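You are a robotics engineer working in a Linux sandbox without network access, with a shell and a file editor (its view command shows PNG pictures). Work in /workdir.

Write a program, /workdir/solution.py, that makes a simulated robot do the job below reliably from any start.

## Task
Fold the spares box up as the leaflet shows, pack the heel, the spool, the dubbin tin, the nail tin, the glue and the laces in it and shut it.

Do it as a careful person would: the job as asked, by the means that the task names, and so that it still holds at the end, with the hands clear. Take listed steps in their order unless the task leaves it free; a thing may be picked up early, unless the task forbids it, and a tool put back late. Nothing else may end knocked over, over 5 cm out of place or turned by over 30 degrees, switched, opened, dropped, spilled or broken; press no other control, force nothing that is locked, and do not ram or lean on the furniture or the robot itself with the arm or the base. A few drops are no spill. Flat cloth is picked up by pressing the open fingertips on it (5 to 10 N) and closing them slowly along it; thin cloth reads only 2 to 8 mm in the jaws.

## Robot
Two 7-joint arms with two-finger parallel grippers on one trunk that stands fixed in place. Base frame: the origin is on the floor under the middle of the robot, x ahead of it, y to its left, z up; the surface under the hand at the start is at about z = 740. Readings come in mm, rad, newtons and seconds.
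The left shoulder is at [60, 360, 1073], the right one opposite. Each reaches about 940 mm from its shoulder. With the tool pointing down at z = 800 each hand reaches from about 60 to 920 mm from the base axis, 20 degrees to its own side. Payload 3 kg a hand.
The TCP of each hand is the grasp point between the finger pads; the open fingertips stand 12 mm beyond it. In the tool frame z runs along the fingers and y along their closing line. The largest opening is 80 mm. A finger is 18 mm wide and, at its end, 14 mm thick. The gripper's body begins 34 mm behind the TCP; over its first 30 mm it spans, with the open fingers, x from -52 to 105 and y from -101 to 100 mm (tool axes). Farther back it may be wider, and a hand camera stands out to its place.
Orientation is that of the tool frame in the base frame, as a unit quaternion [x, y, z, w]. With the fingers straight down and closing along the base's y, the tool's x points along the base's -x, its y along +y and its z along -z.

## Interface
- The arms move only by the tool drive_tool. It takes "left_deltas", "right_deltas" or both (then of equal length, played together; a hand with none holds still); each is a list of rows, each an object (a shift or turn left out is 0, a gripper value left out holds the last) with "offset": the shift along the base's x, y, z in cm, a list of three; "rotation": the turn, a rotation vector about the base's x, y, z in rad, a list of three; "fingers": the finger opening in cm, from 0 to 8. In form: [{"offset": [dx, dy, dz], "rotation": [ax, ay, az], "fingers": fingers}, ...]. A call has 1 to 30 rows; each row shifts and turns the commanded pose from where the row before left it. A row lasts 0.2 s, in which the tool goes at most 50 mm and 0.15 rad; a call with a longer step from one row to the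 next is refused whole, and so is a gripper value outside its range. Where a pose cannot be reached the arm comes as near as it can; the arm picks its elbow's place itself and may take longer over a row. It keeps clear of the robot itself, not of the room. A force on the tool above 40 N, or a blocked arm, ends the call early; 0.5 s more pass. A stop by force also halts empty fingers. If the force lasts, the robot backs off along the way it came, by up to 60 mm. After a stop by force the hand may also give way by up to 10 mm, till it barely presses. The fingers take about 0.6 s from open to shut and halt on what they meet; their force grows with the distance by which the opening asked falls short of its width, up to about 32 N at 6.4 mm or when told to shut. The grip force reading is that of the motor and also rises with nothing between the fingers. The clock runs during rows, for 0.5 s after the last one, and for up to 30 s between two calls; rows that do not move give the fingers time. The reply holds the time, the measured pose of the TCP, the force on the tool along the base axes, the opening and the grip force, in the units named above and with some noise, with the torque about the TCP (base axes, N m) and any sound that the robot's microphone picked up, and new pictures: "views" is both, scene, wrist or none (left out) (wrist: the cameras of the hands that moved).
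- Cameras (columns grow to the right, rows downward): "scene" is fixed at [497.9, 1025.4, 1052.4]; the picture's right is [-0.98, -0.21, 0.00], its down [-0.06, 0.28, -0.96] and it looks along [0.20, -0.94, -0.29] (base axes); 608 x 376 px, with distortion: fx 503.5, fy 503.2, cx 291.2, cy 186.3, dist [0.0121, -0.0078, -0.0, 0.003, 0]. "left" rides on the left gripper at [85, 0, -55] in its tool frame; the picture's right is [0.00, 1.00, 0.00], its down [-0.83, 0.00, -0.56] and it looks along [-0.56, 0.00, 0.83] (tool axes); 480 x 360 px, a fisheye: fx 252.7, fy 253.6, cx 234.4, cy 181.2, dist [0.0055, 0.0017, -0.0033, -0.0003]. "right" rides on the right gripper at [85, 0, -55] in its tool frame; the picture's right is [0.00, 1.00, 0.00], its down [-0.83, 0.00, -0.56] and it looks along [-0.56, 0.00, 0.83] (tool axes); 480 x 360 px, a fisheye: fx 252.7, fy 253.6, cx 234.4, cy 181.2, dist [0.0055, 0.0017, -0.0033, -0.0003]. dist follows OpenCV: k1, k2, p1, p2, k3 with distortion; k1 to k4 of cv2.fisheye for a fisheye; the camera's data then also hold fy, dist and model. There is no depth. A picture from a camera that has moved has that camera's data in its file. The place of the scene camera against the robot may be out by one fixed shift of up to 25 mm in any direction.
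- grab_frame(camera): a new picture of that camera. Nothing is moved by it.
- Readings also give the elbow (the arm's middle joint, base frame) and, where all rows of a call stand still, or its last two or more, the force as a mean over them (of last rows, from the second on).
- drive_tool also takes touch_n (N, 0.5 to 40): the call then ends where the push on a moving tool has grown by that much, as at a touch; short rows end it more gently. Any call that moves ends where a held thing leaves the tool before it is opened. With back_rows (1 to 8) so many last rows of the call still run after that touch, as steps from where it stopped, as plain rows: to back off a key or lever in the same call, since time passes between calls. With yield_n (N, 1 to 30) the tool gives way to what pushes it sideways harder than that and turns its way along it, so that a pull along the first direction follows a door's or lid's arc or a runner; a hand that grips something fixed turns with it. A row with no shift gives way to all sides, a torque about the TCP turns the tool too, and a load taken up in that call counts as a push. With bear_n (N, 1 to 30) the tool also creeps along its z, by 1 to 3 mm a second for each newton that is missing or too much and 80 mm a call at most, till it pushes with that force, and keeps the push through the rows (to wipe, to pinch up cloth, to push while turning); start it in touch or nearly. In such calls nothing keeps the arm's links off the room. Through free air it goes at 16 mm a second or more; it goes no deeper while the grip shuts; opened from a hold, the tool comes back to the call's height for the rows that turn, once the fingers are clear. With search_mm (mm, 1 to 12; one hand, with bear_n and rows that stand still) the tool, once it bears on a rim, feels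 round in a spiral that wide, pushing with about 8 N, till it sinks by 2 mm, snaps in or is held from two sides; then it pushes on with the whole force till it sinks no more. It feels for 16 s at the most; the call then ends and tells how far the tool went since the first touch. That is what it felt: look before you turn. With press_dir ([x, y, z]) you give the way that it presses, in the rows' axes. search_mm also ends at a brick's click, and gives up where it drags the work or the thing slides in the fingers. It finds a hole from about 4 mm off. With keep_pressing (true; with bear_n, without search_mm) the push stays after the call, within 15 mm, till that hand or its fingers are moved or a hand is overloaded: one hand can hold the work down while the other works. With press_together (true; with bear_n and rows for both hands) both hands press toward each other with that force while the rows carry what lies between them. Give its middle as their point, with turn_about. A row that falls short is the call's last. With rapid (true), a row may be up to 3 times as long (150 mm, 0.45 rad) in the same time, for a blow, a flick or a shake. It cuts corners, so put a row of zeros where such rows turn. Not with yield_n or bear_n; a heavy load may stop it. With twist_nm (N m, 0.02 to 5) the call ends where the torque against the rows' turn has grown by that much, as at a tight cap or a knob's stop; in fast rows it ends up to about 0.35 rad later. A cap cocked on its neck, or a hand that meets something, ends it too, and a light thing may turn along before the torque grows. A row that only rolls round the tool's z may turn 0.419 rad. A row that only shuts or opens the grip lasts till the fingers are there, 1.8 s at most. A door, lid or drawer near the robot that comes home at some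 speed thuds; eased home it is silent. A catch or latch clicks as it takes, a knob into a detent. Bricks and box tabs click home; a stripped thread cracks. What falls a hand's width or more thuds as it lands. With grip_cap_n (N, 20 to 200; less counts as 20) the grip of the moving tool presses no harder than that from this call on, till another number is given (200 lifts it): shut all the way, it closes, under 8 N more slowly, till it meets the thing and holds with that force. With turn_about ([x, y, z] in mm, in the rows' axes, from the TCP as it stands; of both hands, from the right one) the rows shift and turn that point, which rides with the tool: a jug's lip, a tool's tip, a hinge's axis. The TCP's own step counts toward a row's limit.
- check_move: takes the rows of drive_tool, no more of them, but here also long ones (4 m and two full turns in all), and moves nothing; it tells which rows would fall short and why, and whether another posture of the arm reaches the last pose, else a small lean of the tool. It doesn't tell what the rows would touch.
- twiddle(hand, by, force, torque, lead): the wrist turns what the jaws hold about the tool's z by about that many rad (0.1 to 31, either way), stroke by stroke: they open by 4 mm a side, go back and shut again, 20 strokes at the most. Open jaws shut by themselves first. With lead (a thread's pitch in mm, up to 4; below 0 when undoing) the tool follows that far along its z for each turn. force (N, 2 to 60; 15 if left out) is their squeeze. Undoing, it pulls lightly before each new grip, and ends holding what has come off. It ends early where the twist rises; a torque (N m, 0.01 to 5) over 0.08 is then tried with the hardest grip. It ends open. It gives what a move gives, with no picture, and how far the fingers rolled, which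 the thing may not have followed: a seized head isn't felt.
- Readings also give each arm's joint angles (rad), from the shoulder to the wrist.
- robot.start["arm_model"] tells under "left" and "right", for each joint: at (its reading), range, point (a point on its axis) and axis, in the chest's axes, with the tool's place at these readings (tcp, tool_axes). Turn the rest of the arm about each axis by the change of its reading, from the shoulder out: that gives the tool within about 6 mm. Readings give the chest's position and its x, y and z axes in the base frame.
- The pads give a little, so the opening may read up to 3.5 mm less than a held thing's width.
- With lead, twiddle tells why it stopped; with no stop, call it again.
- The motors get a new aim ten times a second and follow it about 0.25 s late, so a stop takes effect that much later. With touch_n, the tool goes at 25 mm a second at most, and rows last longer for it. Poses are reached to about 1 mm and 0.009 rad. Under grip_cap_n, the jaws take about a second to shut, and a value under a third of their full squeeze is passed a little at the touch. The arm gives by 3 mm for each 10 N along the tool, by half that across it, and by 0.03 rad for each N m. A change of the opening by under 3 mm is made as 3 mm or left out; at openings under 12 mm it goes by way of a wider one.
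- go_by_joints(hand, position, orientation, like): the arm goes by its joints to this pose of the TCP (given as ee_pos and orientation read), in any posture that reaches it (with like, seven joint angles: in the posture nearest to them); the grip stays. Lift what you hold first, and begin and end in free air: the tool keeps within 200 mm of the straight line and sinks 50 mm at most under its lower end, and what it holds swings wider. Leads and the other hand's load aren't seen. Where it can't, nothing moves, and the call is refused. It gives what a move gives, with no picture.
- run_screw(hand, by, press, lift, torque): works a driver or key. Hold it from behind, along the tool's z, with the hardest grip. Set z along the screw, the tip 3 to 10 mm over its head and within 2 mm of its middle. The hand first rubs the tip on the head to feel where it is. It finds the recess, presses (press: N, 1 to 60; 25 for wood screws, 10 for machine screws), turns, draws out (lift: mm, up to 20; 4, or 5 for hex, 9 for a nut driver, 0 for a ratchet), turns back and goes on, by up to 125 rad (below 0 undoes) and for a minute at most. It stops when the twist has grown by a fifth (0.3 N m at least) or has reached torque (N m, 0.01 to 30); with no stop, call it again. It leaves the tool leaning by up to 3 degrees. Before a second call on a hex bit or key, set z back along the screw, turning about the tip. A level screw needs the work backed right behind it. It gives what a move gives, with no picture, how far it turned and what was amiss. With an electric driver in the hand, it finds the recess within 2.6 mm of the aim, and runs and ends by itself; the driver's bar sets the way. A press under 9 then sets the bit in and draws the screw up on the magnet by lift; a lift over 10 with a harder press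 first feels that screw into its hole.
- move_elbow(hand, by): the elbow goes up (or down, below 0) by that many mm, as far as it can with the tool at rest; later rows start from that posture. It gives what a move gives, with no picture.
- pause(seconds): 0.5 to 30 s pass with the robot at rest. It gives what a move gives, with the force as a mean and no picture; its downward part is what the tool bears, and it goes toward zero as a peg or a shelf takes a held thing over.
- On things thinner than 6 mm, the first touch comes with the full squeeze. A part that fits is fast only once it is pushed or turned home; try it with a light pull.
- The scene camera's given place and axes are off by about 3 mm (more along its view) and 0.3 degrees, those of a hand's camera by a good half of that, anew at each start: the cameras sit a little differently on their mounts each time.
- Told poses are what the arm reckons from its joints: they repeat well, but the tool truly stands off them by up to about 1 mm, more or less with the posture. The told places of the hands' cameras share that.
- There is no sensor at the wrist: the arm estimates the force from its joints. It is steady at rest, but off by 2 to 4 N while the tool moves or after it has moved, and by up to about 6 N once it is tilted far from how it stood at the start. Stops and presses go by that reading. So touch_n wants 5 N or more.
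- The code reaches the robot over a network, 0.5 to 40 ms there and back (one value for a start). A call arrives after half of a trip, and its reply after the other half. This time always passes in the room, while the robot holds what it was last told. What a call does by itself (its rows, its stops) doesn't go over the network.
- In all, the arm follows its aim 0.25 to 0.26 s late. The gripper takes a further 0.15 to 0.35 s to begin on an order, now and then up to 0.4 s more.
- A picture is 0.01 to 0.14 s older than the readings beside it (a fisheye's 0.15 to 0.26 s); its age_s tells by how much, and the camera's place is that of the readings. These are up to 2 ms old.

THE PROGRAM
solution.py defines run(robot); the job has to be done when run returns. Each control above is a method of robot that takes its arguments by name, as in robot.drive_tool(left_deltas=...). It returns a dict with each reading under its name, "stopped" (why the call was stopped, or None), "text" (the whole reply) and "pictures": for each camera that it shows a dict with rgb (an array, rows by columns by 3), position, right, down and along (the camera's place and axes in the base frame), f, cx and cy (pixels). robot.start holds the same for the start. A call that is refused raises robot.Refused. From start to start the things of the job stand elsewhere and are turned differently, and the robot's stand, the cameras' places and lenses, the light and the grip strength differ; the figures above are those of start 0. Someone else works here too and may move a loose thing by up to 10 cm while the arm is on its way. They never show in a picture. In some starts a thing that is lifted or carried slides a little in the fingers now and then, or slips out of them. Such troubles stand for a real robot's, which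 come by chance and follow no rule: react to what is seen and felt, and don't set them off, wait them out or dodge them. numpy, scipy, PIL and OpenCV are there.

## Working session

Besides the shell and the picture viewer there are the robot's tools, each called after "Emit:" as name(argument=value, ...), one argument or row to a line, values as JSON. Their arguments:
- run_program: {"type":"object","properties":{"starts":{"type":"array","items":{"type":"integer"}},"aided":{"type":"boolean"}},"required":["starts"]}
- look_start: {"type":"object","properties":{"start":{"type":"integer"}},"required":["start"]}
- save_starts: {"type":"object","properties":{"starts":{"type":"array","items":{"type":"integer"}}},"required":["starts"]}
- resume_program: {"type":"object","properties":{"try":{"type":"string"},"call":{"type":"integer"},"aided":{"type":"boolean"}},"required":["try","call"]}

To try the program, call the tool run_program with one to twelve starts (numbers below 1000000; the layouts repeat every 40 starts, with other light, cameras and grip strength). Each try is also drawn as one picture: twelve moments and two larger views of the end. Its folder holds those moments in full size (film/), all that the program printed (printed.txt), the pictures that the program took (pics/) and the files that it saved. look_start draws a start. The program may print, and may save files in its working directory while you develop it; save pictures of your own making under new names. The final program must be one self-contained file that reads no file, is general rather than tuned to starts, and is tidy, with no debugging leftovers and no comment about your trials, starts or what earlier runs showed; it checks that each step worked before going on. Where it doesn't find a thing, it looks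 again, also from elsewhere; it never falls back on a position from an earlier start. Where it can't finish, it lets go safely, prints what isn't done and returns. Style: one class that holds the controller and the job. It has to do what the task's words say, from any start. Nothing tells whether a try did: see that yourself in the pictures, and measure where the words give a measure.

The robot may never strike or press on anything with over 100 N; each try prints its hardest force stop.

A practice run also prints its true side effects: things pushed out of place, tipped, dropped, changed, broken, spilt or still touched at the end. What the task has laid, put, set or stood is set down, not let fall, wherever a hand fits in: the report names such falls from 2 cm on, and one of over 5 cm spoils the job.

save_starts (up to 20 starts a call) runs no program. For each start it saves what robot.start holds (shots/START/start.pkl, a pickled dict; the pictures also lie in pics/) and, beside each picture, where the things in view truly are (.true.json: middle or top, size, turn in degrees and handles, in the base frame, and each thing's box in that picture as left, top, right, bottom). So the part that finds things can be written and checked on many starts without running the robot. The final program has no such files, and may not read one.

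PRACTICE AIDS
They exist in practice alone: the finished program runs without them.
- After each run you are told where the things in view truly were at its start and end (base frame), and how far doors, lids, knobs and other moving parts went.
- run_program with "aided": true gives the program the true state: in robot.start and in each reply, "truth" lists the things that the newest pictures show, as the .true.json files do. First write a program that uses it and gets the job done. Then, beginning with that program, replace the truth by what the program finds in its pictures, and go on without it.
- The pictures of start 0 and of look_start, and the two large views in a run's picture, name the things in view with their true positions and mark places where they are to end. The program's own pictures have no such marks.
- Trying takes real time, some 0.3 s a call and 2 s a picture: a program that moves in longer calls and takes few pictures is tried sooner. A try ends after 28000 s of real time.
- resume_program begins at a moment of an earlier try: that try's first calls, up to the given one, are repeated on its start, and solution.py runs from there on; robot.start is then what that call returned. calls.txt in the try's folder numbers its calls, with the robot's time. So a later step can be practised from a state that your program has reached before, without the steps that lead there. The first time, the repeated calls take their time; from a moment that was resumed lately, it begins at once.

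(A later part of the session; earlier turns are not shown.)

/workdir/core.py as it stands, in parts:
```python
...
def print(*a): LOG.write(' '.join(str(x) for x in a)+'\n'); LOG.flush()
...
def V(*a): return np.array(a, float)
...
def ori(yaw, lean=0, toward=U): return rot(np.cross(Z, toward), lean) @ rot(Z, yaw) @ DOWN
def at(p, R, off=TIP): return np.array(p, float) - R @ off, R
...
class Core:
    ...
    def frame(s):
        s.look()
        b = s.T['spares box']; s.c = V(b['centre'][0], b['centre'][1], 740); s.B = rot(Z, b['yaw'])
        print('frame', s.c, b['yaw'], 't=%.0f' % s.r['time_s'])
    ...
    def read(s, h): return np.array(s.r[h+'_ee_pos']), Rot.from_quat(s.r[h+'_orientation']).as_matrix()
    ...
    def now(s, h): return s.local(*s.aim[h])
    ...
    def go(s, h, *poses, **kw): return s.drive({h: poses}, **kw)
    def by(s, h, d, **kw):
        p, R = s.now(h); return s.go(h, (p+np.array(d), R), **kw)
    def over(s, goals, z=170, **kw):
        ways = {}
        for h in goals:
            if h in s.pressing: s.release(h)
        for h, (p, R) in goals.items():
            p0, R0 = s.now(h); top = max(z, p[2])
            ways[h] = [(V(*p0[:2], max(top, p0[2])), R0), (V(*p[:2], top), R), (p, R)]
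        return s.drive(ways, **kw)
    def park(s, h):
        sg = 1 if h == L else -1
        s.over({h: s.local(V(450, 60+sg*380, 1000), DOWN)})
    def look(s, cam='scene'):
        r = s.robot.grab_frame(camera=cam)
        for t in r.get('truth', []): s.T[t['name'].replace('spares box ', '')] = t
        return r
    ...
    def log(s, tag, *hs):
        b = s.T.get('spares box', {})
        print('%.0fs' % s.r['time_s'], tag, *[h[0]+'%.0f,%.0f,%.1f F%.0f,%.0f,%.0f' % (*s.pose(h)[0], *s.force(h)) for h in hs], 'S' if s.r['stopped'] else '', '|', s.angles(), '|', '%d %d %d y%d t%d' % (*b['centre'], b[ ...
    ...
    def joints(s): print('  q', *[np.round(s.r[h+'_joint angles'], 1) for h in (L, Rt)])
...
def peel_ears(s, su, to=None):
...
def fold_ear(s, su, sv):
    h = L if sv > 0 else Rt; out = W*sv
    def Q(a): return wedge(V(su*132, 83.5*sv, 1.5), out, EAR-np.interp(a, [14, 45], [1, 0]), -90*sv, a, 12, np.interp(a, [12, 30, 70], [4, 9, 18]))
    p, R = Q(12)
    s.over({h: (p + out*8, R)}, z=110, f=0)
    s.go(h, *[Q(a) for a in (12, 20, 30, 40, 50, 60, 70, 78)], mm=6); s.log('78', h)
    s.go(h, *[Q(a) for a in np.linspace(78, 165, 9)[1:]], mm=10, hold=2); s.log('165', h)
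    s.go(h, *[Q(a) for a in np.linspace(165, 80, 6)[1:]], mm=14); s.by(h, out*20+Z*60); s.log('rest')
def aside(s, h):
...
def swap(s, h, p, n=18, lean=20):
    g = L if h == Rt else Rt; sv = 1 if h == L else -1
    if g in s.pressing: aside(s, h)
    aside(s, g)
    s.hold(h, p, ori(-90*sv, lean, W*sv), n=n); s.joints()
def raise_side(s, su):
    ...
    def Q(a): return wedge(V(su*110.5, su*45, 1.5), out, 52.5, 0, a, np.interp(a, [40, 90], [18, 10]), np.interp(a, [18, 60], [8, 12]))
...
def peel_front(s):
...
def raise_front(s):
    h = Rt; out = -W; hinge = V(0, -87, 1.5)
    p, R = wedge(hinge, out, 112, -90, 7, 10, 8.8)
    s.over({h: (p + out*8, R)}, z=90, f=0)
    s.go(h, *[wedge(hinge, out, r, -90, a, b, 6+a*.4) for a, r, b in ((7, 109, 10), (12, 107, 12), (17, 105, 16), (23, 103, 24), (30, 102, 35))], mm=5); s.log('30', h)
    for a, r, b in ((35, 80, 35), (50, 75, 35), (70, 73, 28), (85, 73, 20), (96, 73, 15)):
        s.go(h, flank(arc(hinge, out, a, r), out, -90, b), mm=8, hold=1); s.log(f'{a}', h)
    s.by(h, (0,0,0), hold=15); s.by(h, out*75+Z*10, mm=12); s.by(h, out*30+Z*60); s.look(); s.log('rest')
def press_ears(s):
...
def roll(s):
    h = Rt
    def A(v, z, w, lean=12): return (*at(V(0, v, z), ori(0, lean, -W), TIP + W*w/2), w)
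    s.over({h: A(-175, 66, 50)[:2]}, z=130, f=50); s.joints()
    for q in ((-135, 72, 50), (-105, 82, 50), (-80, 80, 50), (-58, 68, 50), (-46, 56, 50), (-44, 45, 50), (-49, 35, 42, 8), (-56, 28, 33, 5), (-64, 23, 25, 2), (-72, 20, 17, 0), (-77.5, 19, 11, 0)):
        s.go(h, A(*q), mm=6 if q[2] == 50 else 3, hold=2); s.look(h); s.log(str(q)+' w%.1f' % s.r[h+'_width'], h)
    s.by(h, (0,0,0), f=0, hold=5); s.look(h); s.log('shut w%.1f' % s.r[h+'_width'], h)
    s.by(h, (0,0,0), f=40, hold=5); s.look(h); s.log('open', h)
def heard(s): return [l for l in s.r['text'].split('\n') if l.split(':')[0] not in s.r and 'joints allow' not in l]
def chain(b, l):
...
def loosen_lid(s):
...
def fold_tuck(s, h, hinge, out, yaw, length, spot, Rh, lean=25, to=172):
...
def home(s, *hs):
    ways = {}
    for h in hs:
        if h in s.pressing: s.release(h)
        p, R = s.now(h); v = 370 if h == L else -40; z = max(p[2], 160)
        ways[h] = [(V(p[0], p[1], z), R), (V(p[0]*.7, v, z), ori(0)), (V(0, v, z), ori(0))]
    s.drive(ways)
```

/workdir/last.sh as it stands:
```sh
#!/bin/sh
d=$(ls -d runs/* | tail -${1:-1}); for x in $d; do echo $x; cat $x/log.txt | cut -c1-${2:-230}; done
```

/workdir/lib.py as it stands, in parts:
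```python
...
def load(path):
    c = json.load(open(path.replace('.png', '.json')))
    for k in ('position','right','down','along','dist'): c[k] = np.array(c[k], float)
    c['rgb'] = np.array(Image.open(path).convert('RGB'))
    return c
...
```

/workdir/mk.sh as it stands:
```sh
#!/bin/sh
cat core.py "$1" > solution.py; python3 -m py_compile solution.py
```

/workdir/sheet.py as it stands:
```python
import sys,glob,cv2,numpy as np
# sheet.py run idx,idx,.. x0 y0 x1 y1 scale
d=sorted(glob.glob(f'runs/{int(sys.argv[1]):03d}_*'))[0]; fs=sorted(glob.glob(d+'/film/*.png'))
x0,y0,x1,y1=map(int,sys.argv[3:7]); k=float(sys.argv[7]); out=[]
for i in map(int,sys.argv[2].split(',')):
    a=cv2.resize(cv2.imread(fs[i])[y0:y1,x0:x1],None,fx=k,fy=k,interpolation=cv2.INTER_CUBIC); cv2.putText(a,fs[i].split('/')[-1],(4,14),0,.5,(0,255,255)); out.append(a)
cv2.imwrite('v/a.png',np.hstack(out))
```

```bash
cd /workdir && ./last.sh; tail -1 runs/037_start30/calls.txt
```

```text
runs/037_start30
frame [517.  -6. 740.] 1.0 t=339
frame [517.  -6. 740.] 1.0 t=342
345s under l155,245,15.3 F1,-2,-2  | LLW=94 Ld=16 LFl=1 RLW=1 | 517 -6 741 y1 t0 
  q [-0.   0.9  0.3  1.5 -0.1  1.2  0.3] [ 1.4  0.8 -0.6  1.8  1.4  0.6  1.5]
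352s held r-41,186,19.7 F-3,-1,17 l156,245,15.0 F3,-0,-5  | LLW=94 Ld=13 LFl=1 RLW=18 | 514 -4 776 y1 t14 
354s 40 l149,245,23.5 F3,1,-6  | LLW=94 Ld=13 LFl=1 RLW=39 | 515 -4 773 y1 t13 
356s 78 l127,244,38.9 F6,-0,-3  | LLW=94 Ld=13 LFl=1 RLW=75 | 515 -4 773 y1 t13 
358s 172 l89,244,20.2 F-1,-1,6  | LLW=94 Ld=13 LFl=1 RLW=165 | 515 -4 773 y1 t13 
  q [-0.1  0.7  0.3  2.  -0.2  0.8  0.3] [ 1.4  0.9 -0.5  1.7  1.4  0.6  1.4]
366s rest  | LLW=94 Ld=13 LFl=1 RLW=97 | 515 -4 773 y1 t13 
frame [515.  -8. 740.] 1.0 t=371
376s under l-0,352,15.4 F-1,0,-2  | LLW=94 Ld=16 LFl=1 RLW=97 | 515 -8 741 y1 t0 
  q [-0.8  0.6  0.7  2.5  0.3  0.3 -2. ] [ 0.9  0.8 -0.1  1.7  0.8  0.4 -1.4]
383s held r0,195,20.5 F-4,-4,17 l-1,352,15.1 F-0,1,-4  | LLW=94 Ld=11 LFl=14 RLW=96 | 515 -7 762 y1 t9 
384s 40 l-0,345,24.5 F-0,1,-6  | LLW=94 Ld=11 LFl=38 RLW=96 | 515 -6 768 y1 t11 
387s 78 l-0,323,40.7 F-1,3,-4  | LLW=94 Ld=11 LFl=76 RLW=96 | 515 -6 768 y1 t11 
390s 172 l-0,283,19.5 F-1,0,7  | LLW=94 Ld=11 LFl=170 RLW=96 | 515 -6 768 y1 t11 
  q [-0.6  0.6  0.6  2.5 -0.3  0.2 -1.3] [ 0.9  0.9 -0.   1.7  0.9  0.4 -1.5]
397s rest  | LLW=94 Ld=11 LFl=100 RLW=96 | 515 -6 768 y1 t11 
frame [515.  -9. 740.] 1.0 t=402
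402s end  | LLW=94 Ld=16 LFl=100 RLW=96 | 515 -9 741 y1 t0 
  q [-1.6 -0.3  1.7  2.5  0.6  0.7 -0.4] [ 1.4  0.4 -0.8  2.2  0.4  0.7  0.3]
274 402.5 s grab_frame
```

```bash
cd /workdir
for f in old/e6.py old/e7.py e8.py; do echo "## $f"; sed -n '/^def run/,$p' $f; done; for r in 017 019 021 022 023 028 029; do echo "## $r"; ls runs/${r}_start30/*.py 2>/dev/null; done; ls runs/029_start30
```

```text
## old/e6.py
def run(robot):
    s = Core(robot); s.frame(); t0 = time.time()
    comp, mm = {547: (5, 2), 512: (7, 2), 645: (5, 5)}[int(s.c[0])]
    s.go('left', s.W(-60, 200, 200), s.B @ DOWN, views='wrist')
    s.hold('right', (-140, -75), rot('x', 20) @ rot('z', 90) @ DOWN, n=22)
    h, hinge, out, L, w, R0 = 'left', V(-146, 83.5, 1.5), V(0,1,0), 59.5, 60, DOWN
    def P(a, r): return hinge + (out*np.cos(rad(a)) + Z*np.sin(rad(a)))*r
    s.go(h, *s.pad(out, R0, 4.5, w, P(0, L+4)+Z*70), f=w)
    s.go(h, *s.pad(out, R0, 4.5, w, P(0, L+4)+Z*7))
    s.by(h, (0,0,-20), touch_n=5, mm=2)
    s.by(h, s.B@-out*10, touch_n=6, mm=1.5); s.log('edge', h)
    e = s.L(s.aim[h][0]) - s.L(s.pad(out, R0, 4.5, w, P(0, L))[0]); print(e)
    def way(a, c): return s.pad(out, R0, min(4.5+a*.6, 32), w, P(a, L-c)+e)
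    s.go(h, *way(0, comp), mm=2, hold=1); s.log('comp', h)
    for a in range(0, 110, 11):
        s.drive({h: [way(b, np.interp(b, [0, 45, 110], [comp, comp*.85, 2.5])) for b in np.linspace(a, a+11, 4)[1:]]}, mm=mm*1.5); s.log(f'{a+11}', h)
        if s.T['left back ear']['now'] < a-10: return
        if a == 77: robot.pause(seconds=10)
    s.by(h, s.B@V(0,25,15), mm=5); s.log('off', h)
    s.by(h, s.B@V(0,15,30), hold=20); s.log('later', h)
## old/e7.py
def run(robot):
    s = Core(robot); s.frame(); h = 'left'
    hinge, out = V(-137, 83.5, 1.5), V(0,1,0)
    R = s.B @ rot('z', -90) @ DOWN
    def Q(a, r=42): return s.W(*(hinge + (out*np.cos(rad(a)) + Z*np.sin(rad(a)))*r + (out*np.sin(rad(a)) - Z*np.cos(rad(a)))*1.5 + out*8.5))
    s.tip(h, s.W(-137, 150, 100), R, f=0)
    s.tip(h, s.W(-137, 150, 42), R)
    def arc(a0, a1, **kw): s.drive({h: [(Q(a)+Z*12, R) for a in np.linspace(a0, a1, int(abs(a1-a0)/10)+2)]}, mm=8, **kw)
    for a, wait in ((110, 0), (110, 20), (130, 0), (150, 0), (170, 0), (170, 10)):
        arc(90, a, hold=2); s.log(f'at {a}', h)
        if wait: robot.pause(seconds=wait)
        arc(a, 90); s.tip(h, s.W(-137, 140, 42), R, mm=6, hold=2); s.log('off', h)
    s.take(robot.pause(seconds=15)); s.log('later', h)
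## e8.py
def run(robot):
    s = Core(robot); s.frame(); s.pressing = {Rt}
    try:
        swap(s, L, (20, 0)); s.frame()
        raise_side(s, -1)
        swap(s, L, (0, 0)); s.frame()
        peel_front(s); s.joints(); raise_front(s); s.look(); s.joints()
    except Stop: pass
## 017
runs/017_start30/solution.py
## 019
runs/019_start30/solution.py
## 021
runs/021_start30/solution.py
## 022
runs/022_start30/solution.py
## 023
runs/023_start30/solution.py
## 028
runs/028_start30/solution.py
## 029
runs/029_start30/solution.py
calls.txt
film
film.png
log.txt
pics
printed.txt
solution.py
```

```bash
cd /workdir && for r in 015 016 017 018 019 020 021 022 023 027 028 029; do echo "## $r $(head -1 runs/${r}_start30/log.txt) $(grep -c . runs/${r}_start30/calls.txt)"; sed -n '/^def run/,$p' runs/${r}_start30/solution.py | grep -v "^def run\|try:\|except"; done | cut -c1-260
```

```text
## 015 frame [512. 126. 740.] 11.0 t=0 105
    s = Core(robot); s.frame()
    peel_ears(s, -1, (s.c[0]-10, 110)); s.frame()
    peel_ears(s, 1); s.frame()
    swap(s, L, (0, 30))
    for su in (-1, 1): fold_ear(s, su, -1)
    swap(s, Rt, (0, -30)); s.frame()
    for su in (-1, 1): fold_ear(s, su, 1)
    for su in (-1, 1):
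        swap(s, Rt, (-su*30, -30)); s.frame()
        raise_side(s, su)
    swap(s, L, (0, 0)); s.frame()
    peel_front(s); raise_front(s); s.look()
## 016 [0.257, 0.543, 0.251, 2.325, 0.284, 0.204, -1.382] [0.188, 0.086, 0.141, 2.461, -0.019, 0.6, -1.222] 14
    s = Core(robot); s.c = V(513, 96, 740)
    s.over({Rt: at(V(0, -300, 150), ori(90))})
    s.over({L: at(V(0, 0, 10), ori(-90, 12, W))}, f=0)
    print(s.r['left_joint angles'], s.r['right_joint angles'])
    print(s.r['text'][-700:])
    for v in (-230, -200, -170, -140, -110):
        for yaw in (0, 90):
            print(v, yaw, s.probe(Rt, at(V(0, v, 170), ori(yaw)), at(V(0, v, 10), ori(yaw)))[:400])
        s.over({Rt: at(V(0, -230, 150), ori(90))})
        s.over({Rt: at(V(0, -179, 12), ori(0, 4, -W))}, z=120); s.log('ok', Rt)
    print(s.r['text'][-1000:])
## 017 frame [504. 112. 740.] 0.0 t=73 42
    s = Core(robot); s.frame(); s.pressing = {L}
        swap(s, Rt, (0, -30)); s.frame()
        for su in (-1, 1): fold_ear(s, su, 1)
        for su in (-1, 1):
            swap(s, Rt, (-su*30, -30)); s.frame()
            raise_side(s, su)
        swap(s, L, (0, 0)); s.frame()
        peel_front(s); s.joints(); raise_front(s); s.look(); s.joints()
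## 018 frame [504. 112. 740.] 0.0 t=73 85
    s = Core(robot); s.frame(); s.pressing = {L}
        swap(s, Rt, (0, -30)); s.frame()
        for su in (-1, 1): fold_ear(s, su, 1)
        for su in (-1, 1):
            swap(s, Rt, (-su*30, -30)); s.frame()
            raise_side(s, su)
        swap(s, L, (0, 0)); s.frame()
        peel_front(s); s.joints(); raise_front(s); s.look(); s.joints()
## 019 frame [507. 109. 740.] 0.0 t=106 75
    s = Core(robot); s.frame(); s.pressing = {Rt}
        swap(s, Rt, (-20, 0)); s.frame()
        raise_side(s, 1)
        swap(s, L, (20, 0)); s.frame()
        raise_side(s, -1)
        swap(s, L, (0, 0)); s.frame()
        peel_front(s); s.joints(); raise_front(s); s.look(); s.joints()
## 020 frame [506. 110. 740.] 0.0 t=136 84
    s = Core(robot); s.frame(); s.pressing = {Rt}
        swap(s, L, (20, 0)); s.frame()
        raise_side(s, -1)
        swap(s, L, (0, 0)); s.frame()
        peel_front(s); s.joints(); raise_front(s); s.look(); s.joints()
## 021 frame [506. 110. 740.] 0.0 t=136 93
    s = Core(robot); s.frame(); s.pressing = {Rt}
        su = 1; h = L; out = U
        def Q(a): return wedge(V(su*110.5, su*45, 1.5), out, 52.5, 0, a, np.interp(a, [40, 90], [18, 8]), np.interp(a, [18, 60], [8, 12]))
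        p, R = Q(45)
        s.log('start')
        s.go(h, (p + out*12 + Z*25, R), (p + out*8, R))
        for T in (5, 30, 30):
            s.go(h, *[Q(a) for a in (45, 50, 60, 70, 78, 85, 92, 96)], mm=6, hold=3); s.log('96', h)
            for k in range(max(1, T//10)):
                s.take(robot.pause(seconds=min(T, 10))); s.log('held', h)
            s.go(h, *[Q(a) for a in (92, 78, 60, 45)], mm=8, hold=3); s.look(); s.log('rest', h)
        s.take(robot.pause(seconds=10)); s.look(); s.log('later')
## 022 frame [506. 110. 740.] 0.0 t=136 111
    s = Core(robot); s.frame(); s.pressing = {Rt}
        swap(s, L, (25, 35)); s.frame()
        raise_side(s, -1)
        peel_front(s); s.joints(); raise_front(s); s.look(); s.joints()
## 023 frame [509. 111. 740.] 1.0 t=188 122
    s = Core(robot); s.frame(); s.pressing = {L}
        raise_front(s); press_ears(s)
## 027 frame [509. 111. 740.] 1.0 t=208 157
    s = Core(robot); s.frame(); s.pressing = {L}
        press_ears(s); roll(s)
## 028 frame [510. 109. 740.] 1.0 t=252 172
    s = Core(robot); s.frame(); s.pressing = {L}; h = Rt
    s.c = V(509.5, 109.5, 740)
        def A(v, z, w, lean=0): return (*at(V(0, v, z), ori(0, lean, -W), TIP + W*w/2), w)
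        s.go(h, A(-50, 27, 40), hold=2); s.look(h); s.log('start', h)
        for q in ((-58, 26, 31), (-65, 25, 24), (-72, 24, 17), (-77.5, 24, 11)):
            s.go(h, A(*q), mm=3, hold=2); s.look(h); s.log(str(q)+' w%.1f' % s.r[h+'_width'], h)
        s.by(h, (0,0,0), f=0, hold=5); s.look(h); s.log('shut w%.1f' % s.r[h+'_width'], h)
        print(s.r['text'][-300:])
        s.by(h, (0,0,0), f=40, hold=5); s.look(h); s.log('open', h)
## 029 frame [510. 106. 740.] 1.0 t=263 237
    s = Core(robot); s.frame(); s.pressing = {L}; h = Rt
        s.by(h, Z*50); s.by(h, (0,0,0), f=0, hold=3)
        s.go(h, at(V(0, -78, 64), ori(0, 10, -W))); s.by(h, -Z*14, mm=2, touch_n=20); s.look(h); s.log('seat', h); print(heard(s))
        s.by(h, Z*70); s.look(h); s.log('free')
        s.release(L); aside(s, L); s.frame(); s.log('off')
        s.hold(h, (0, 156), ori(90, 22, -W), n=18); s.joints()
        crease(s, L, V(106.5, 250, 1.5), U, -90, 43.5, 140)
        crease(s, L, V(0, 301, 1.5), W, 0, 45, 150)
        crease(s, L, V(-106.5, 250, 1.5), -U, -90, 43.5, 140)
```

```bash
cd /workdir && python3 - <<'E'
s=open('core.py').read()
s=s.replace("""    s.go(h, *[Q(a) for a in np.linspace(78, 165, 9)[1:]], mm=10, hold=2); s.log('165', h)
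    s.go(h, *[Q(a) for a in np.linspace(165, 80, 6)[1:]], mm=14)""","""    to = 173 if sv > 0 else 165
    s.go(h, *[Q(a) for a in np.linspace(78, to, 9)[1:]], mm=10, hold=20 if sv > 0 else 2); s.log('165', h)
    s.go(h, *[Q(a) for a in np.linspace(to, 80, 6)[1:]], mm=14)""")
i=s.index("    for q in ((-135, 72, 50)"); j=s.index("def heard(")
s=s[:i]+"""    s.go(h, *[A(*q) for q in ((-135, 72, 50), (-105, 82, 50), (-80, 80, 50), (-58, 68, 50), (-46, 56, 50), (-44, 45, 50))], mm=6); s.log('over', h)
    s.go(h, *[A(*q) for q in ((-49, 35, 42, 8), (-56, 28, 33, 5), (-64, 23, 25, 2))], mm=3, hold=5); s.look(h); s.log('in', h)
    for k in range(4):
        s.go(h, A(-50, 27, 40, 0), hold=4); s.look(h); s.log('relax', h)
        s.go(h, *[A(*q, 0) for q in ((-58, 26, 31), (-65, 25, 24), (-72, 24, 17), (-77.5, 24, 11))], mm=2, hold=2)
        s.by(h, (0,0,0), f=0, hold=5); s.look(h); s.log('shut w%.1f' % s.r[h+'_width'], h)
        if s.r[h+'_width'] < 11.5: break
    s.by(h, (0,0,0), f=40, hold=3); s.by(h, Z*50); s.by(h, (0,0,0), f=0, hold=3)
    s.go(h, at(V(0, -78, 64), ori(0, 10, -W))); s.by(h, -Z*14, mm=2, touch_n=20); s.look(h); s.log('seat', h)
    s.by(h, Z*70); home(s, L)
"""+s[j:]
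s+='''
def tray(s):
    x = s.T['leaflet']['centre'][0] - 340 if 'leaflet' in s.T else s.c[0]
    peel_ears(s, -1, (x, 110)); s.frame()
    peel_ears(s, 1); s.frame()
    swap(s, L, (0, 30))
    for su in (-1, 1): fold_ear(s, su, -1)
    swap(s, Rt, (0, -30)); s.frame()
    for su in (-1, 1): fold_ear(s, su, 1)
    swap(s, Rt, (-20, 0)); s.frame()
    raise_side(s, 1)
    swap(s, L, (25, 35)); s.frame()
    raise_side(s, -1)
    peel_front(s); raise_front(s); s.frame()
    press_ears(s); s.frame(); roll(s); s.frame()
def tucks(s):
    loosen_lid(s); home(s, L); s.frame()
    fold_tuck(s, Rt, V(-106.5, 250, 1.5), -U, 0, 43.5, (40, 215), ori(0, 20, U))
    home(s, L, Rt); s.frame()
    fold_tuck(s, L, V(106.5, 245, 1.5), U, 0, 43.5, (-40, 190), ori(-90, 25, -W))
    home(s, Rt); s.frame()
    fold_tuck(s, L, V(0, 301, 1.5), W, -90, 45, (0, 200), ori(90, 25, -W))
    home(s, Rt, L); s.frame(); s.log('end'); s.joints()
'''
open('core.py','w').write(s)
E
cat > e12.py <<'E'
def run(robot):
    s = Core(robot); s.frame()
    try:
        tray(s); tucks(s)
    except Stop: pass
E
./mk.sh e12.py
```

```text
(no output)
```

Emit:
run_program(
  starts=[30],
  aided=true,
)

```text
start 30: the program ran to its end; ended at 178 s after 90 calls; force stops 1, the hardest at 40 N; side effects: spares box is still touched; picture: runs/038_start30/film.png
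truly, at the start (base frame, mm): spares box middle [512.0, 126.0, 741.0], turned 11.0 degrees; heel middle [706.0, -129.0, 748.0], turned -102.0 degrees; spares box inside top [512.0, 127.0, 743.0], turned 11.0 degrees; spool middle [673.0, -286.0, 751.0], turned -104.0 degrees; dubbin tin middle [553.0, -304.0, 748.0], turned 21.0 degrees; nail tin middle [582.0, -145.0, 748.0], turned -157.0 degrees; glue middle [404.0, -170.0, 749.0], turned -44.0 degrees; laces middle [547.0, -221.0, 749.0], turned -9.0 degrees; spares box right side middle [648.0, 152.0, 741.0], turned to 0.0 degrees (shut 90.0, open 0.0); spares box back wall middle [491.0, 237.0, 741.0], turned to -0.0 degrees (shut 90.0, open 0.0); spares box right back ear middle [627.0, 262.0, 741.0], turned to 0.0 degrees (shut 90.0, open 0.0); spares box front wall middle [534.0, 15.0, 741.0], turned to -0.0 degrees (shut 90.0, open 0.0); spares box right front ear middle [669.0, 41.0, 741.0], turned to -0.0 degrees (shut 90.0, open 0.0); spares box wall top middle [539.0, -15.0, 741.0], turned to -0.0 degrees (shut 90.0, open 0.0); spares box left side middle [377.0, 100.0, 741.0], turned to 0.0 degrees (shut 90.0, open 0.0); spares box inner wall middle [545.0, -44.0, 741.0], turned to -0.0 degrees (shut 90.0, open 0.0)
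truly, at the end (base frame, mm): spares box middle [518.0, 102.0, 741.0], turned -1.0 degrees; heel middle [706.0, -129.0, 748.0], turned -102.0 degrees; spares box inside top [518.0, 104.0, 743.0], turned -1.0 degrees; spool middle [673.0, -286.0, 751.0], turned -104.0 degrees; dubbin tin middle [553.0, -304.0, 748.0], turned 21.0 degrees; nail tin middle [582.0, -145.0, 748.0], turned -157.0 degrees; glue middle [404.0, -170.0, 749.0], turned -44.0 degrees; laces middle [547.0, -221.0, 749.0], turned -9.0 degrees; spares box back wall middle [520.0, 216.0, 741.0], turned to 0.1 degrees (shut 90.0, open 0.0); spares box left front ear middle [409.0, 19.0, 781.0], turned to 86.3 degrees (shut 90.0, open 0.0); spares box right side middle [656.0, 100.0, 741.0], turned to 0.1 degrees (shut 90.0, open 0.0); spares box right back ear middle [658.0, 211.0, 749.0], turned to 14.8 degrees (shut 90.0, open 0.0); spares box left back ear middle [413.0, 188.0, 781.0], turned to 88.5 degrees (shut 90.0, open 0.0); spares box front wall middle [516.0, -11.0, 742.0], turned to 0.0 degrees (shut 90.0, open 0.0); spares box wall top middle [515.0, -41.0, 742.0], turned to -0.0 degrees (shut 90.0, open 0.0); spares box left side middle [389.0, 105.0, 761.0], turned to 48.6 degrees (shut 90.0, open 0.0)
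truly, parts that move: spares box right side turns from 90 (shut) to 0 (open) degrees: 0 at the start, -0.1 to 0.1 on the way, 0.1 at the end; spares box back wall turns from 90 (shut) to 0 (open) degrees: -0 at the start, -0 to 0.1 on the way, 0.1 at the end; spares box right back ear turns from 90 (shut) to 0 (open) degrees: 0 at the start, 0 to 38 on the way, 14.8 at the end; spares box front wall turns from 90 (shut) to 0 (open) degrees: -0 at the start, -0 to -0 on the way, 0 at the end; spares box right front ear turns from 90 (shut) to 0 (open) degrees: -0 at the start, -0 to 167.4 on the way, 86.1 at the end; spares box wall top turns from 90 (shut) to 0 (open) degrees: -0 at the start, -0 to -0 on the way, -0 at the end; spares box left side turns from 90 (shut) to 0 (open) degrees: 0 at the start, -0.1 to 91.9 on the way, 48.6 at the end; spares box inner wall turns from 90 (shut) to 0 (open) degrees: -0 at the start, -0 to -0 on the way, -0 at the end
```

```bash
cd /workdir && cat runs/038_start30/log.txt | grep -v "^  q\|^frame\| 78 \| 40 \| up \| 35 \| 50 \| 70 \| 85 \| off \|edge\|under" | sed 's/ [lr]-\?[0-9]*,-\?[0-9]*,-\?[0-9.]* F/ F/g' | cut -c1-170 | tail -42; tail -1 runs/038_start30/calls.txt
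```

```text
dz 0.1 0.4 c 5.0 n 8.8
15s carried n=10.4  | LBE=3 LFE=2 | 512 110 742 y0 t0 
dz -0.5 0.7 c 6.1 n 8.1
62s 165 F-0,-1,2  | LBE=14 LFE=166 RBE=14 RFE=14 | 514 109 741 y0 t0 
64s rest  | LBE=14 LFE=86 RBE=14 RFE=14 | 514 109 741 y0 t0 
73s 165 F0,-1,2  | LBE=14 LFE=86 RBE=14 RFE=167 | 514 109 741 y0 t0 
75s rest  | LBE=14 LFE=86 RBE=14 RFE=86 | 514 109 741 y0 t0 
97s 165 F-0,-1,-1 S | LBE=171 LFE=86 RBE=14 RFE=86 | 515 109 741 y0 t0 
99s rest  | LBE=89 LFE=86 RBE=14 RFE=86 | 516 110 741 y0 t0 
111s 165 F-0,-1,-1  | LBE=89 LFE=86 RBE=15 RFE=86 | 513 102 741 y-2 t0 
114s rest  | LBE=89 LFE=86 RBE=15 RFE=86 | 514 102 741 y-2 t0 
140s 96 F1,0,-2  | LBE=88 LFE=86 RBE=15 RFE=86 | 516 104 741 y-2 t0 
143s rest  | LBE=88 LFE=86 RBE=15 RFE=86 | 516 104 741 y-2 t0 
173s 96 F-5,-1,0  | LBE=88 LFE=86 LS=92 RBE=15 RFE=86 | 518 102 741 y-1 t0 
176s rest  | LBE=88 LFE=86 LS=49 RBE=15 RFE=86 | 518 102 741 y-1 t0 
  SHORT right 151 [1.063, 0.227, -0.278, 2.431, 0.049, 0.405, 0.782] []
90 177.5 s drive_tool
```

```bash
cd /workdir && sed -n '/^75s/,/^114s/p' runs/038_start30/log.txt | cut -c1-200;  sed -n '/^73s/,/^106s/p' runs/018_start30/log.txt | head -3; head -12 runs/018_start30/log.txt | cut -c1-160; python3 sheet.py 38 5,6,7 150 80 450 330 1.4
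```

```text
75s rest  | LBE=14 LFE=86 RBE=14 RFE=86 | 514 109 741 y0 t0 
  q [-0.1  0.   0.1  2.6 -0.   0.6 -0.8] [ 0.3  0.8  0.4  2.   0.1  0.2 -1. ]
frame [514. 110. 740.] 0.0 t=87
94s 78 l-132,106,52.6 F-0,2,3  | LBE=77 LFE=86 RBE=14 RFE=86 | 514 109 741 y0 t0 
  STOP stopped in row 10 (left hand): the force on the tool passed its limit at 40 N (the readings are from after the stop); the commanded pose is now the measured one
97s 165 l-133,55,20.3 F-0,-1,-1 S | LBE=171 LFE=86 RBE=14 RFE=86 | 515 109 741 y0 t0 
99s rest  | LBE=89 LFE=86 RBE=14 RFE=86 | 516 110 741 y0 t0 
105s 78 l132,104,51.4 F-1,-0,-2  | LBE=89 LFE=86 RBE=15 RFE=86 | 513 102 741 y-2 t0 
111s 165 l132,53,18.0 F-0,-1,-1  | LBE=89 LFE=86 RBE=15 RFE=86 | 513 102 741 y-2 t0 
114s rest  | LBE=89 LFE=86 RBE=15 RFE=86 | 514 102 741 y-2 t0 
frame [504. 112. 740.] 0.0 t=73
  q [-0.1 -0.   0.1  2.6  0.   0.6 -1.5] [ 0.5  0.7  0.3  2.  -0.1  0.3 -0.8]
frame [505. 112. 740.] 0.0 t=82
78 l-133,104,52.1 F0,-0,-3  | LBE=74 LFE=85 RBE=14 RFE=86 | 506 110 741 y1 t0 
165 l-133,55,24.0 F0,-1,0  | LBE=163 LFE=85 RBE=14 RFE=86 | 506 110 741 y1 t0 
rest  | LBE=84 LFE=85 RBE=14 RFE=86 | 506 110 741 y1 t0 
78 l132,104,52.4 F-2,-0,0  | LBE=84 LFE=85 RBE=76 RFE=86 | 507 109 741 y0 t0 
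165 l132,54,24.4 F1,-1,-1  | LBE=84 LFE=85 RBE=164 RFE=86 | 507 109 741 y0 t0 
rest  | LBE=84 LFE=85 RBE=85 RFE=86 | 507 109 741 y0 t0 
  q [-0.4 -0.   0.4  2.6  0.   0.6 -1.5] [ 0.4  0.8  0.3  1.9 -0.1  0.4 -0.8]
frame [507. 109. 740.] 0.0 t=114
edge l-138,80,70.9 F-7,-1,2  | LBE=93 LFE=85 LS=32 RBE=85 RFE=85 | 511 112 741 y-1 t0 
```

View /workdir/v/a.png

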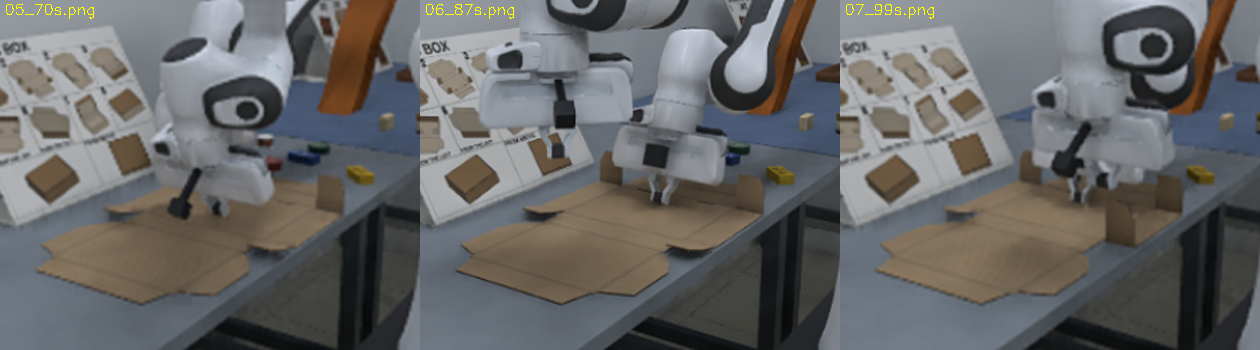

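```bash
cd /workdir
sed -i 's/to = 173 if sv > 0 else 165/to = 165/' core.py; grep -n " 8[67]\.[0-9] s" runs/038_start30/calls.txt | cut -c1-80
cat > e12.py <<'E'
def run(robot):
    s = Core(robot); s.frame(); s.pressing = {Rt}
    try:
        for su in (-1, 1): fold_ear(s, su, 1)
        swap(s, Rt, (-20, 0)); s.frame()
        raise_side(s, 1)
        swap(s, L, (25, 35)); s.frame()
        raise_side(s, -1)
        peel_front(s); raise_front(s); s.frame()
        press_ears(s); s.frame(); roll(s); s.frame()
        tucks(s)
    except Stop: pass
E
./mk.sh e12.py
cat > lg.sh <<'E'
#!/bin/sh
# lg.sh run [tail] : short log
cat runs/$1_*/log.txt | grep -v "^  q\|^frame\| 78 \| 40 \| up \| 35 \| 50 \| 70 \| 85 \| off \|edge\|under" | sed 's/ [lr]-\?[0-9]*,-\?[0-9]*,-\?[0-9.]* F/ F/g' | cut -c1-190 | tail -${2:-40}; tail -qn1 runs/$1_*/calls.txt; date
E
chmod +x lg.sh
```

```text
46:46 86.0 s drive_tool
47:47 87.3 s drive_tool
48:48 87.3 s grab_frame
```

Emit:
resume_program(
  try="038_start30",
  call=48,
  aided=true,
)

```text
start 30: the program ran to its end; ended at 181 s after 43 calls; force stops 0; side effects: spares box is still touched; picture: runs/039_start30/film.png
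truly, at the start (base frame, mm): spares box middle [512.0, 126.0, 741.0], turned 11.0 degrees; heel middle [706.0, -129.0, 748.0], turned -102.0 degrees; spares box inside top [512.0, 127.0, 743.0], turned 11.0 degrees; spool middle [673.0, -286.0, 751.0], turned -104.0 degrees; dubbin tin middle [553.0, -304.0, 748.0], turned 21.0 degrees; nail tin middle [582.0, -145.0, 748.0], turned -157.0 degrees; glue middle [404.0, -170.0, 749.0], turned -44.0 degrees; laces middle [547.0, -221.0, 749.0], turned -9.0 degrees; spares box right side middle [648.0, 152.0, 741.0], turned to 0.0 degrees (shut 90.0, open 0.0); spares box back wall middle [491.0, 237.0, 741.0], turned to -0.0 degrees (shut 90.0, open 0.0); spares box right back ear middle [627.0, 262.0, 741.0], turned to 0.0 degrees (shut 90.0, open 0.0); spares box front wall middle [534.0, 15.0, 741.0], turned to -0.0 degrees (shut 90.0, open 0.0); spares box right front ear middle [669.0, 41.0, 741.0], turned to -0.0 degrees (shut 90.0, open 0.0); spares box wall top middle [539.0, -15.0, 741.0], turned to -0.0 degrees (shut 90.0, open 0.0); spares box left side middle [377.0, 100.0, 741.0], turned to 0.0 degrees (shut 90.0, open 0.0); spares box inner wall middle [545.0, -44.0, 741.0], turned to -0.0 degrees (shut 90.0, open 0.0)
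truly, at the end (base frame, mm): spares box middle [519.0, 109.0, 741.0], turned 1.0 degrees; heel middle [706.0, -129.0, 748.0], turned -102.0 degrees; spares box inside top [519.0, 110.0, 743.0], turned 1.0 degrees; spool middle [673.0, -286.0, 751.0], turned -104.0 degrees; dubbin tin middle [553.0, -304.0, 748.0], turned 21.0 degrees; nail tin middle [582.0, -145.0, 748.0], turned -157.0 degrees; glue middle [404.0, -170.0, 749.0], turned -44.0 degrees; laces middle [547.0, -221.0, 749.0], turned -9.0 degrees; spares box back wall middle [518.0, 222.0, 741.0], turned to 0.1 degrees (shut 90.0, open 0.0); spares box left front ear middle [413.0, 22.0, 781.0], turned to 86.3 degrees (shut 90.0, open 0.0); spares box right back ear middle [625.0, 191.0, 781.0], turned to 92.9 degrees (shut 90.0, open 0.0); spares box right side middle [648.0, 110.0, 762.0], turned to 49.1 degrees (shut 90.0, open 0.0); spares box left back ear middle [411.0, 188.0, 781.0], turned to 95.4 degrees (shut 90.0, open 0.0); spares box front wall middle [520.0, -5.0, 742.0], turned to 0.0 degrees (shut 90.0, open 0.0); spares box right front ear middle [626.0, 25.0, 781.0], turned to 86.3 degrees (shut 90.0, open 0.0); spares box wall top middle [520.0, -35.0, 742.0], turned to -0.0 degrees (shut 90.0, open 0.0)
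truly, parts that move: spares box right side turns from 90 (shut) to 0 (open) degrees: 0 at the start, -0.1 to 92 on the way, 49.1 at the end; spares box back wall turns from 90 (shut) to 0 (open) degrees: -0 at the start, -0 to 0.1 on the way, 0.1 at the end; spares box right back ear turns from 90 (shut) to 0 (open) degrees: 0 at the start, 0 to 165.1 on the way, 92.9 at the end; spares box front wall turns from 90 (shut) to 0 (open) degrees: -0 at the start, -0 to -0 on the way, 0 at the end; spares box right front ear turns from 90 (shut) to 0 (open) degrees: -0 at the start, -0 to 167.4 on the way, 86.3 at the end; spares box wall top turns from 90 (shut) to 0 (open) degrees: -0 at the start, -0 to -0 on the way, -0 at the end; spares box left side turns from 90 (shut) to 0 (open) degrees: 0 at the start, -0.1 to 91.9 on the way, 48.7 at the end; spares box inner wall turns from 90 (shut) to 0 (open) degrees: -0 at the start, -0 to -0 on the way, -0 at the end
```

```bash
cd /workdir && ./lg.sh 039 45
```

```text
100s 165 F0,-1,-0  | LBE=166 LFE=86 RFE=86 | 515 109 741 y0 t0 
103s rest  | LBE=96 LFE=86 RFE=86 | 515 109 741 y0 t0 
115s 165 F1,-1,-2  | LBE=96 LFE=86 RBE=165 RFE=86 | 515 109 741 y0 t0 
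118s rest  | LBE=96 LFE=86 RBE=95 RFE=86 | 516 109 741 y0 t0 
144s 96 F8,-0,-3  | LBE=96 LFE=86 RBE=95 RFE=86 RS=92 | 515 110 741 y0 t0 
147s rest  | LBE=96 LFE=86 RBE=95 RFE=86 RS=49 | 515 110 741 y0 t0 
176s 96 F-6,0,0  | LBE=95 LFE=86 LS=92 RBE=93 RFE=86 RS=49 | 519 109 741 y1 t0 
179s rest  | LBE=95 LFE=86 LS=49 RBE=93 RFE=86 RS=49 | 519 109 741 y1 t0 
  SHORT right 145 [1.047, 0.239, -0.283, 2.41, 0.101, 0.41, 0.679] []
91 180.6 s drive_tool
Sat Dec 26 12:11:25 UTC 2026
```

```bash
cd /workdir && python3 - <<'E'
s=open('core.py').read()
s=s.replace("""            ways[h] = [(V(*p0[:2], max(top, p0[2])), R0), (V(*p[:2], top), R), (p, R)]
""","""            ways[h] = [(V(*p0[:2], max(top, p0[2])), R0), (V(*p[:2], top), R), (p, R)]
            if len(goals) == 1 and np.linalg.norm((p-p0)[:2]) > 70:
                sg = 1 if h == L else -1; o = s.now(Rt if h == L else L)[0]
                lane = sg*max(sg*o[1] + 260, min(sg*p0[1], sg*p[1]))
                v0, v1 = sg*max(sg*lane, sg*p0[1]), sg*max(sg*lane, sg*p[1])
                if abs(p[0]-p0[0]) > 40: ways[h][1:1] = [(V(p0[0], v0, top), R0), (V(p[0], v1, top), R)]
""")
open('core.py','w').write(s)
E
cat > e12.py <<'E'
def run(robot):
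    s = Core(robot); s.frame(); s.pressing = {L}
    try:
        peel_front(s); raise_front(s); s.frame()
        press_ears(s); s.frame(); roll(s); s.frame()
        tucks(s)
    except Stop: pass
E
./mk.sh e12.py
```

```text
(no output)
```

Emit:
resume_program(
  try="039_start30",
  call=90,
  aided=true,
)

```text
start 30: the program ran to its end; ended at 233 s after 38 calls; force stops 0; side effects: spares box right back ear is still touched; spares box left back ear is still touched; picture: runs/040_start30/film.png
truly, at the start (base frame, mm): spares box middle [512.0, 126.0, 741.0], turned 11.0 degrees; heel middle [706.0, -129.0, 748.0], turned -102.0 degrees; spares box inside top [512.0, 127.0, 743.0], turned 11.0 degrees; spool middle [673.0, -286.0, 751.0], turned -104.0 degrees; dubbin tin middle [553.0, -304.0, 748.0], turned 21.0 degrees; nail tin middle [582.0, -145.0, 748.0], turned -157.0 degrees; glue middle [404.0, -170.0, 749.0], turned -44.0 degrees; laces middle [547.0, -221.0, 749.0], turned -9.0 degrees; spares box right side middle [648.0, 152.0, 741.0], turned to 0.0 degrees (shut 90.0, open 0.0); spares box back wall middle [491.0, 237.0, 741.0], turned to -0.0 degrees (shut 90.0, open 0.0); spares box right back ear middle [627.0, 262.0, 741.0], turned to 0.0 degrees (shut 90.0, open 0.0); spares box front wall middle [534.0, 15.0, 741.0], turned to -0.0 degrees (shut 90.0, open 0.0); spares box right front ear middle [669.0, 41.0, 741.0], turned to -0.0 degrees (shut 90.0, open 0.0); spares box wall top middle [539.0, -15.0, 741.0], turned to -0.0 degrees (shut 90.0, open 0.0); spares box left side middle [377.0, 100.0, 741.0], turned to 0.0 degrees (shut 90.0, open 0.0); spares box inner wall middle [545.0, -44.0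, 741.0], turned to -0.0 degrees (shut 90.0, open 0.0)
truly, at the end (base frame, mm): spares box middle [519.0, 110.0, 741.0], turned 1.0 degrees; spares box inside top [519.0, 112.0, 743.0], turned 1.0 degrees; spool middle [673.0, -286.0, 751.0], turned -104.0 degrees; dubbin tin middle [553.0, -304.0, 748.0], turned 21.0 degrees; glue middle [404.0, -170.0, 749.0], turned -44.0 degrees; spares box back wall middle [517.0, 224.0, 741.0], turned to 0.1 degrees (shut 90.0, open 0.0); spares box left front ear middle [439.0, 25.0, 767.0], turned to 88.4 degrees (shut 90.0, open 0.0); spares box left back ear middle [437.0, 189.0, 767.0], turned to 95.4 degrees (shut 90.0, open 0.0); spares box right back ear middle [600.0, 193.0, 768.0], turned to 93.6 degrees (shut 90.0, open 0.0); spares box inner wall middle [522.0, -29.0, 808.0], turned to 3.3 degrees (shut 90.0, open 0.0); spares box wall top middle [521.0, -15.0, 782.0], turned to 15.1 degrees (shut 90.0, open 0.0); spares box left side middle [409.0, 109.0, 768.0], turned to 92.0 degrees (shut 90.0, open 0.0); spares box front wall middle [521.0, 5.0, 760.0], turned to 45.1 degrees (shut 90.0, open 0.0); spares box lid middle [516.0, 332.0, 742.0], turned to -0.1 degrees (shut 90.0, open 0.0); spares box right side middle [630.0, 112.0, 768.0], turned to 90.8 degrees (shut 90.0, open 0.0); spares box right front ear middle [602.0, 27.0, 768.0], turned to 87.6 degrees (shut 90.0, open 0.0)
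truly, parts that move: spares box right side turns from 90 (shut) to 0 (open) degrees: 0 at the start, 0 to 92 on the way, 90.8 at the end; spares box back wall turns from 90 (shut) to 0 (open) degrees: -0 at the start, -0 to 0.1 on the way, 0.1 at the end; spares box right back ear turns from 90 (shut) to 0 (open) degrees: 0 at the start, 0 to 165.1 on the way, 93.6 at the end; spares box front wall turns from 90 (shut) to 0 (open) degrees: -0 at the start, -0 to 87.8 on the way, 45.1 at the end; spares box right front ear turns from 90 (shut) to 0 (open) degrees: -0 at the start, -0 to 94.6 on the way, 87.6 at the end; spares box wall top turns from 90 (shut) to 0 (open) degrees: -0 at the start, -0 to 34.1 on the way, 15.1 at the end; spares box left side turns from 90 (shut) to 0 (open) degrees: 0 at the start, 0 to 92 on the way, 92 at the end; spares box inner wall turns from 90 (shut) to 0 (open) degrees: -0 at the start, -0 to 15.5 on the way, 3.3 at the end
```

```bash
cd /workdir && ./lg.sh 040 45
```

```text
dz 0.2 c 5.1 n 6.1
206s 30 F1,-9,2  | FW=2 IW=14 LBE=95 LFE=86 LS=49 RBE=93 RFE=86 RS=49 WT=34 | 519 111 741 y1 t0 
212s 96 F-0,-4,2  | FW=88 IW=6 LBE=95 LFE=95 LS=49 RBE=93 RFE=95 RS=49 WT=22 | 519 111 741 y1 t0 
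219s rest  | FW=47 IW=3 LBE=95 LFE=86 LS=49 RBE=93 RFE=86 RS=49 WT=15 | 519 111 741 y1 t0 
224s both F1,0,1 F-2,0,5  | FW=47 IW=3 LBE=95 LFE=87 LS=63 RBE=93 RFE=86 RS=62 WT=15 | 519 111 741 y1 t0 
227s both F1,-1,3 F-3,-0,5  | FW=47 IW=3 LBE=95 LFE=86 LS=79 RBE=93 RFE=86 RS=76 WT=15 | 519 111 741 y1 t0 
230s both F1,0,6 F-6,1,8  | FW=45 IW=3 LBE=95 LFE=88 LS=92 RBE=93 RFE=88 RS=91 WT=15 | 519 110 741 y1 t0 
231s bear F-3,3,19  | FW=45 IW=3 LBE=95 LFE=88 LS=92 RBE=93 RFE=88 RS=91 WT=15 | 519 110 741 y1 t0 
  SHORT right 60 [1.911, 0.698, -0.932, 2.332, 0.909, 0.29, 1.836] []
128 232.9 s drive_tool
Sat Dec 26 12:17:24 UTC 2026
```

```bash
cd /workdir && python3 - <<'E'
import pickle,numpy as np
np.set_printoptions(precision=2,suppress=True,linewidth=200)
s=pickle.load(open('shots/30/start.pkl','rb'))
print([k for k in s])
for h in ('left','right'):
    m=s['arm_model'][h]
    print(h, {k:v for k,v in m.items() if k!='joints'})
    for j in m['joints'] if 'joints' in m else []: print(j)
E
tail -3 runs/040_start30/calls.txt | cut -c1-200; grep "^  q" runs/040_start30/log.txt runs/039_start30/log.txt runs/027_start30/log.txt | cut -c6-
```

```text
['stopped', 'text', 'time_s', 'left_ee_pos', 'left_orientation', 'left_ft_force', 'left_wrist_torque', 'left_width', 'left_gripper_force', 'left_joint angles', 'left_elbow', 'right_ee_pos', 'right_orientation', 'right_ft_force', 'right_wrist_torque', 'right_width', 'right_gripper_force', 'right_joint angles', 'right_elbow', 'chest position', 'chest axes', 'pictures', 'arm_model']
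left {'at': [0.33929, 0.06685, 0.06615, 2.22896, -0.00576, 0.84561, 0.40858], 'range': [[-2.86234, 2.86234], [-1.72788, 1.72788], [-2.86234, 2.86234], [0.10472, 3.03687], [-2.86234, 2.86234], [-0.57596, 3.12414], [-3.64774, 2.07694]], 'point': [[60.0, 360.0, 0.0], [60.0, 360.0, 0.0], [79.9, 353.0, 315.3], [155.5, 320.5, 309.8], [469.7, 184.8, 117.0], [469.7, 184.8, 117.0], [550.4, 149.8, 10.0]], 'axis': [[0.0, 0.0, -1.0], [0.3328, 0.943, 0.0], [-0.063, 0.0222, -0.9978], [0.3942, 0.919, -0.0044], [-0.6868, 0.2978, 0.663], [0.3977, 0.9175, -0.0001], [-0.0002, 0.0002, 1.0]], 'slides': [False, False, False, False, False, False, False], 'tcp': [550.4, 149.8, -90.0], 'tool_axes': [[-1.0, 0.0005, -0.0002], [0.0005, 1.0, -0.0002], [0.0002, -0.0002, -1.0]]}
right {'at': [0.00908, -0.06615, -0.00262, 2.16072, 0.00052, 1.04755, 0.00471], 'range': [[-2.86234, 2.86234], [-1.72788, 1.72788], [-2.86234, 2.86234], [0.10472, 3.03687], [-2.86234, 2.86234], [-0.57596, 3.12414], [-3.64774, 2.07694]], 'point': [[60.0, -360.0, 0.0], [60.0, -360.0, 0.0], [39.1, -360.2, 315.3], [121.4, -359.7, 320.8], [495.2, -357.2, 200.1], [495.2, -357.2, 200.1], [583.1, -356.6, 93.1]], 'axis': [[0.0, 0.0, 1.0], [-0.0091, 1.0, 0.0], [-0.0661, -0.0006, 0.9978], [-0.0064, 1.0, 0.0002], [0.8659, 0.0057, -0.5002], [-0.0062, 1.0, 0.0006], [-0.0006, 0.0006, -1.0]], 'slides': [False, False, False, False, False, False, False], 'tcp': [583.1, -356.6, -6.9], 'tool_axes': [[-1.0, -0.0015, 0.0006], [-0.0015, 1.0, 0.0006], [-0.0006, 0.0006, -1.0]]}
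126 231.1 s drive_tool
127 232.2 s drive_tool
128 232.9 s drive_tool
040_start30/log.txt:  q [ 0.2  0.5  0.1  2.   0.1  1.  -1.3] [ 2.   0.7 -0.9  2.4  0.9  0.2  1.9]
039_start30/log.txt:  q [ 0.   0.   0.   2.5  0.   0.6 -0.8] [ 0.4  0.8  0.4  2.   0.   0.2 -0.9]
039_start30/log.txt:  q [ 0.2  0.7  0.1  1.8  0.3  0.6 -0. ] [ 0.4  0.8  0.4  2.   0.   0.2 -0.9]
039_start30/log.txt:  q [ 0.4  0.7 -0.   1.8  0.1  0.8  0.3] [ 0.4  0.8  0.4  2.   0.   0.2 -0.9]
039_start30/log.txt:  q [ 0.1  0.6  0.3  2.3  0.7  0.2 -1.9] [ 0.3  0.2  0.2  2.4 -0.   0.6 -0.3]
039_start30/log.txt:  q [ 0.1  0.6  0.3  2.3  0.7  0.2 -1.9] [0.6 0.4 0.3 2.5 0.2 0.  0.7]
039_start30/log.txt:  q [ 0.1  0.6  0.3  2.3  0.7  0.2 -1.9] [ 1.2  0.5 -0.3  2.3 -0.1  0.3  1. ]
027_start30/log.txt:  q [-0.2  0.6  0.5  2.1 -0.2  0.9 -1.1] [ 2.   0.7 -0.9  2.4  0.9  0.2  1.9]
027_start30/log.txt:  q [-0.   0.5  0.3  2.4 -0.5  0.3 -0.8] [ 1.2  0.5 -0.6  2.3  1.   0.6 -0.3]
```

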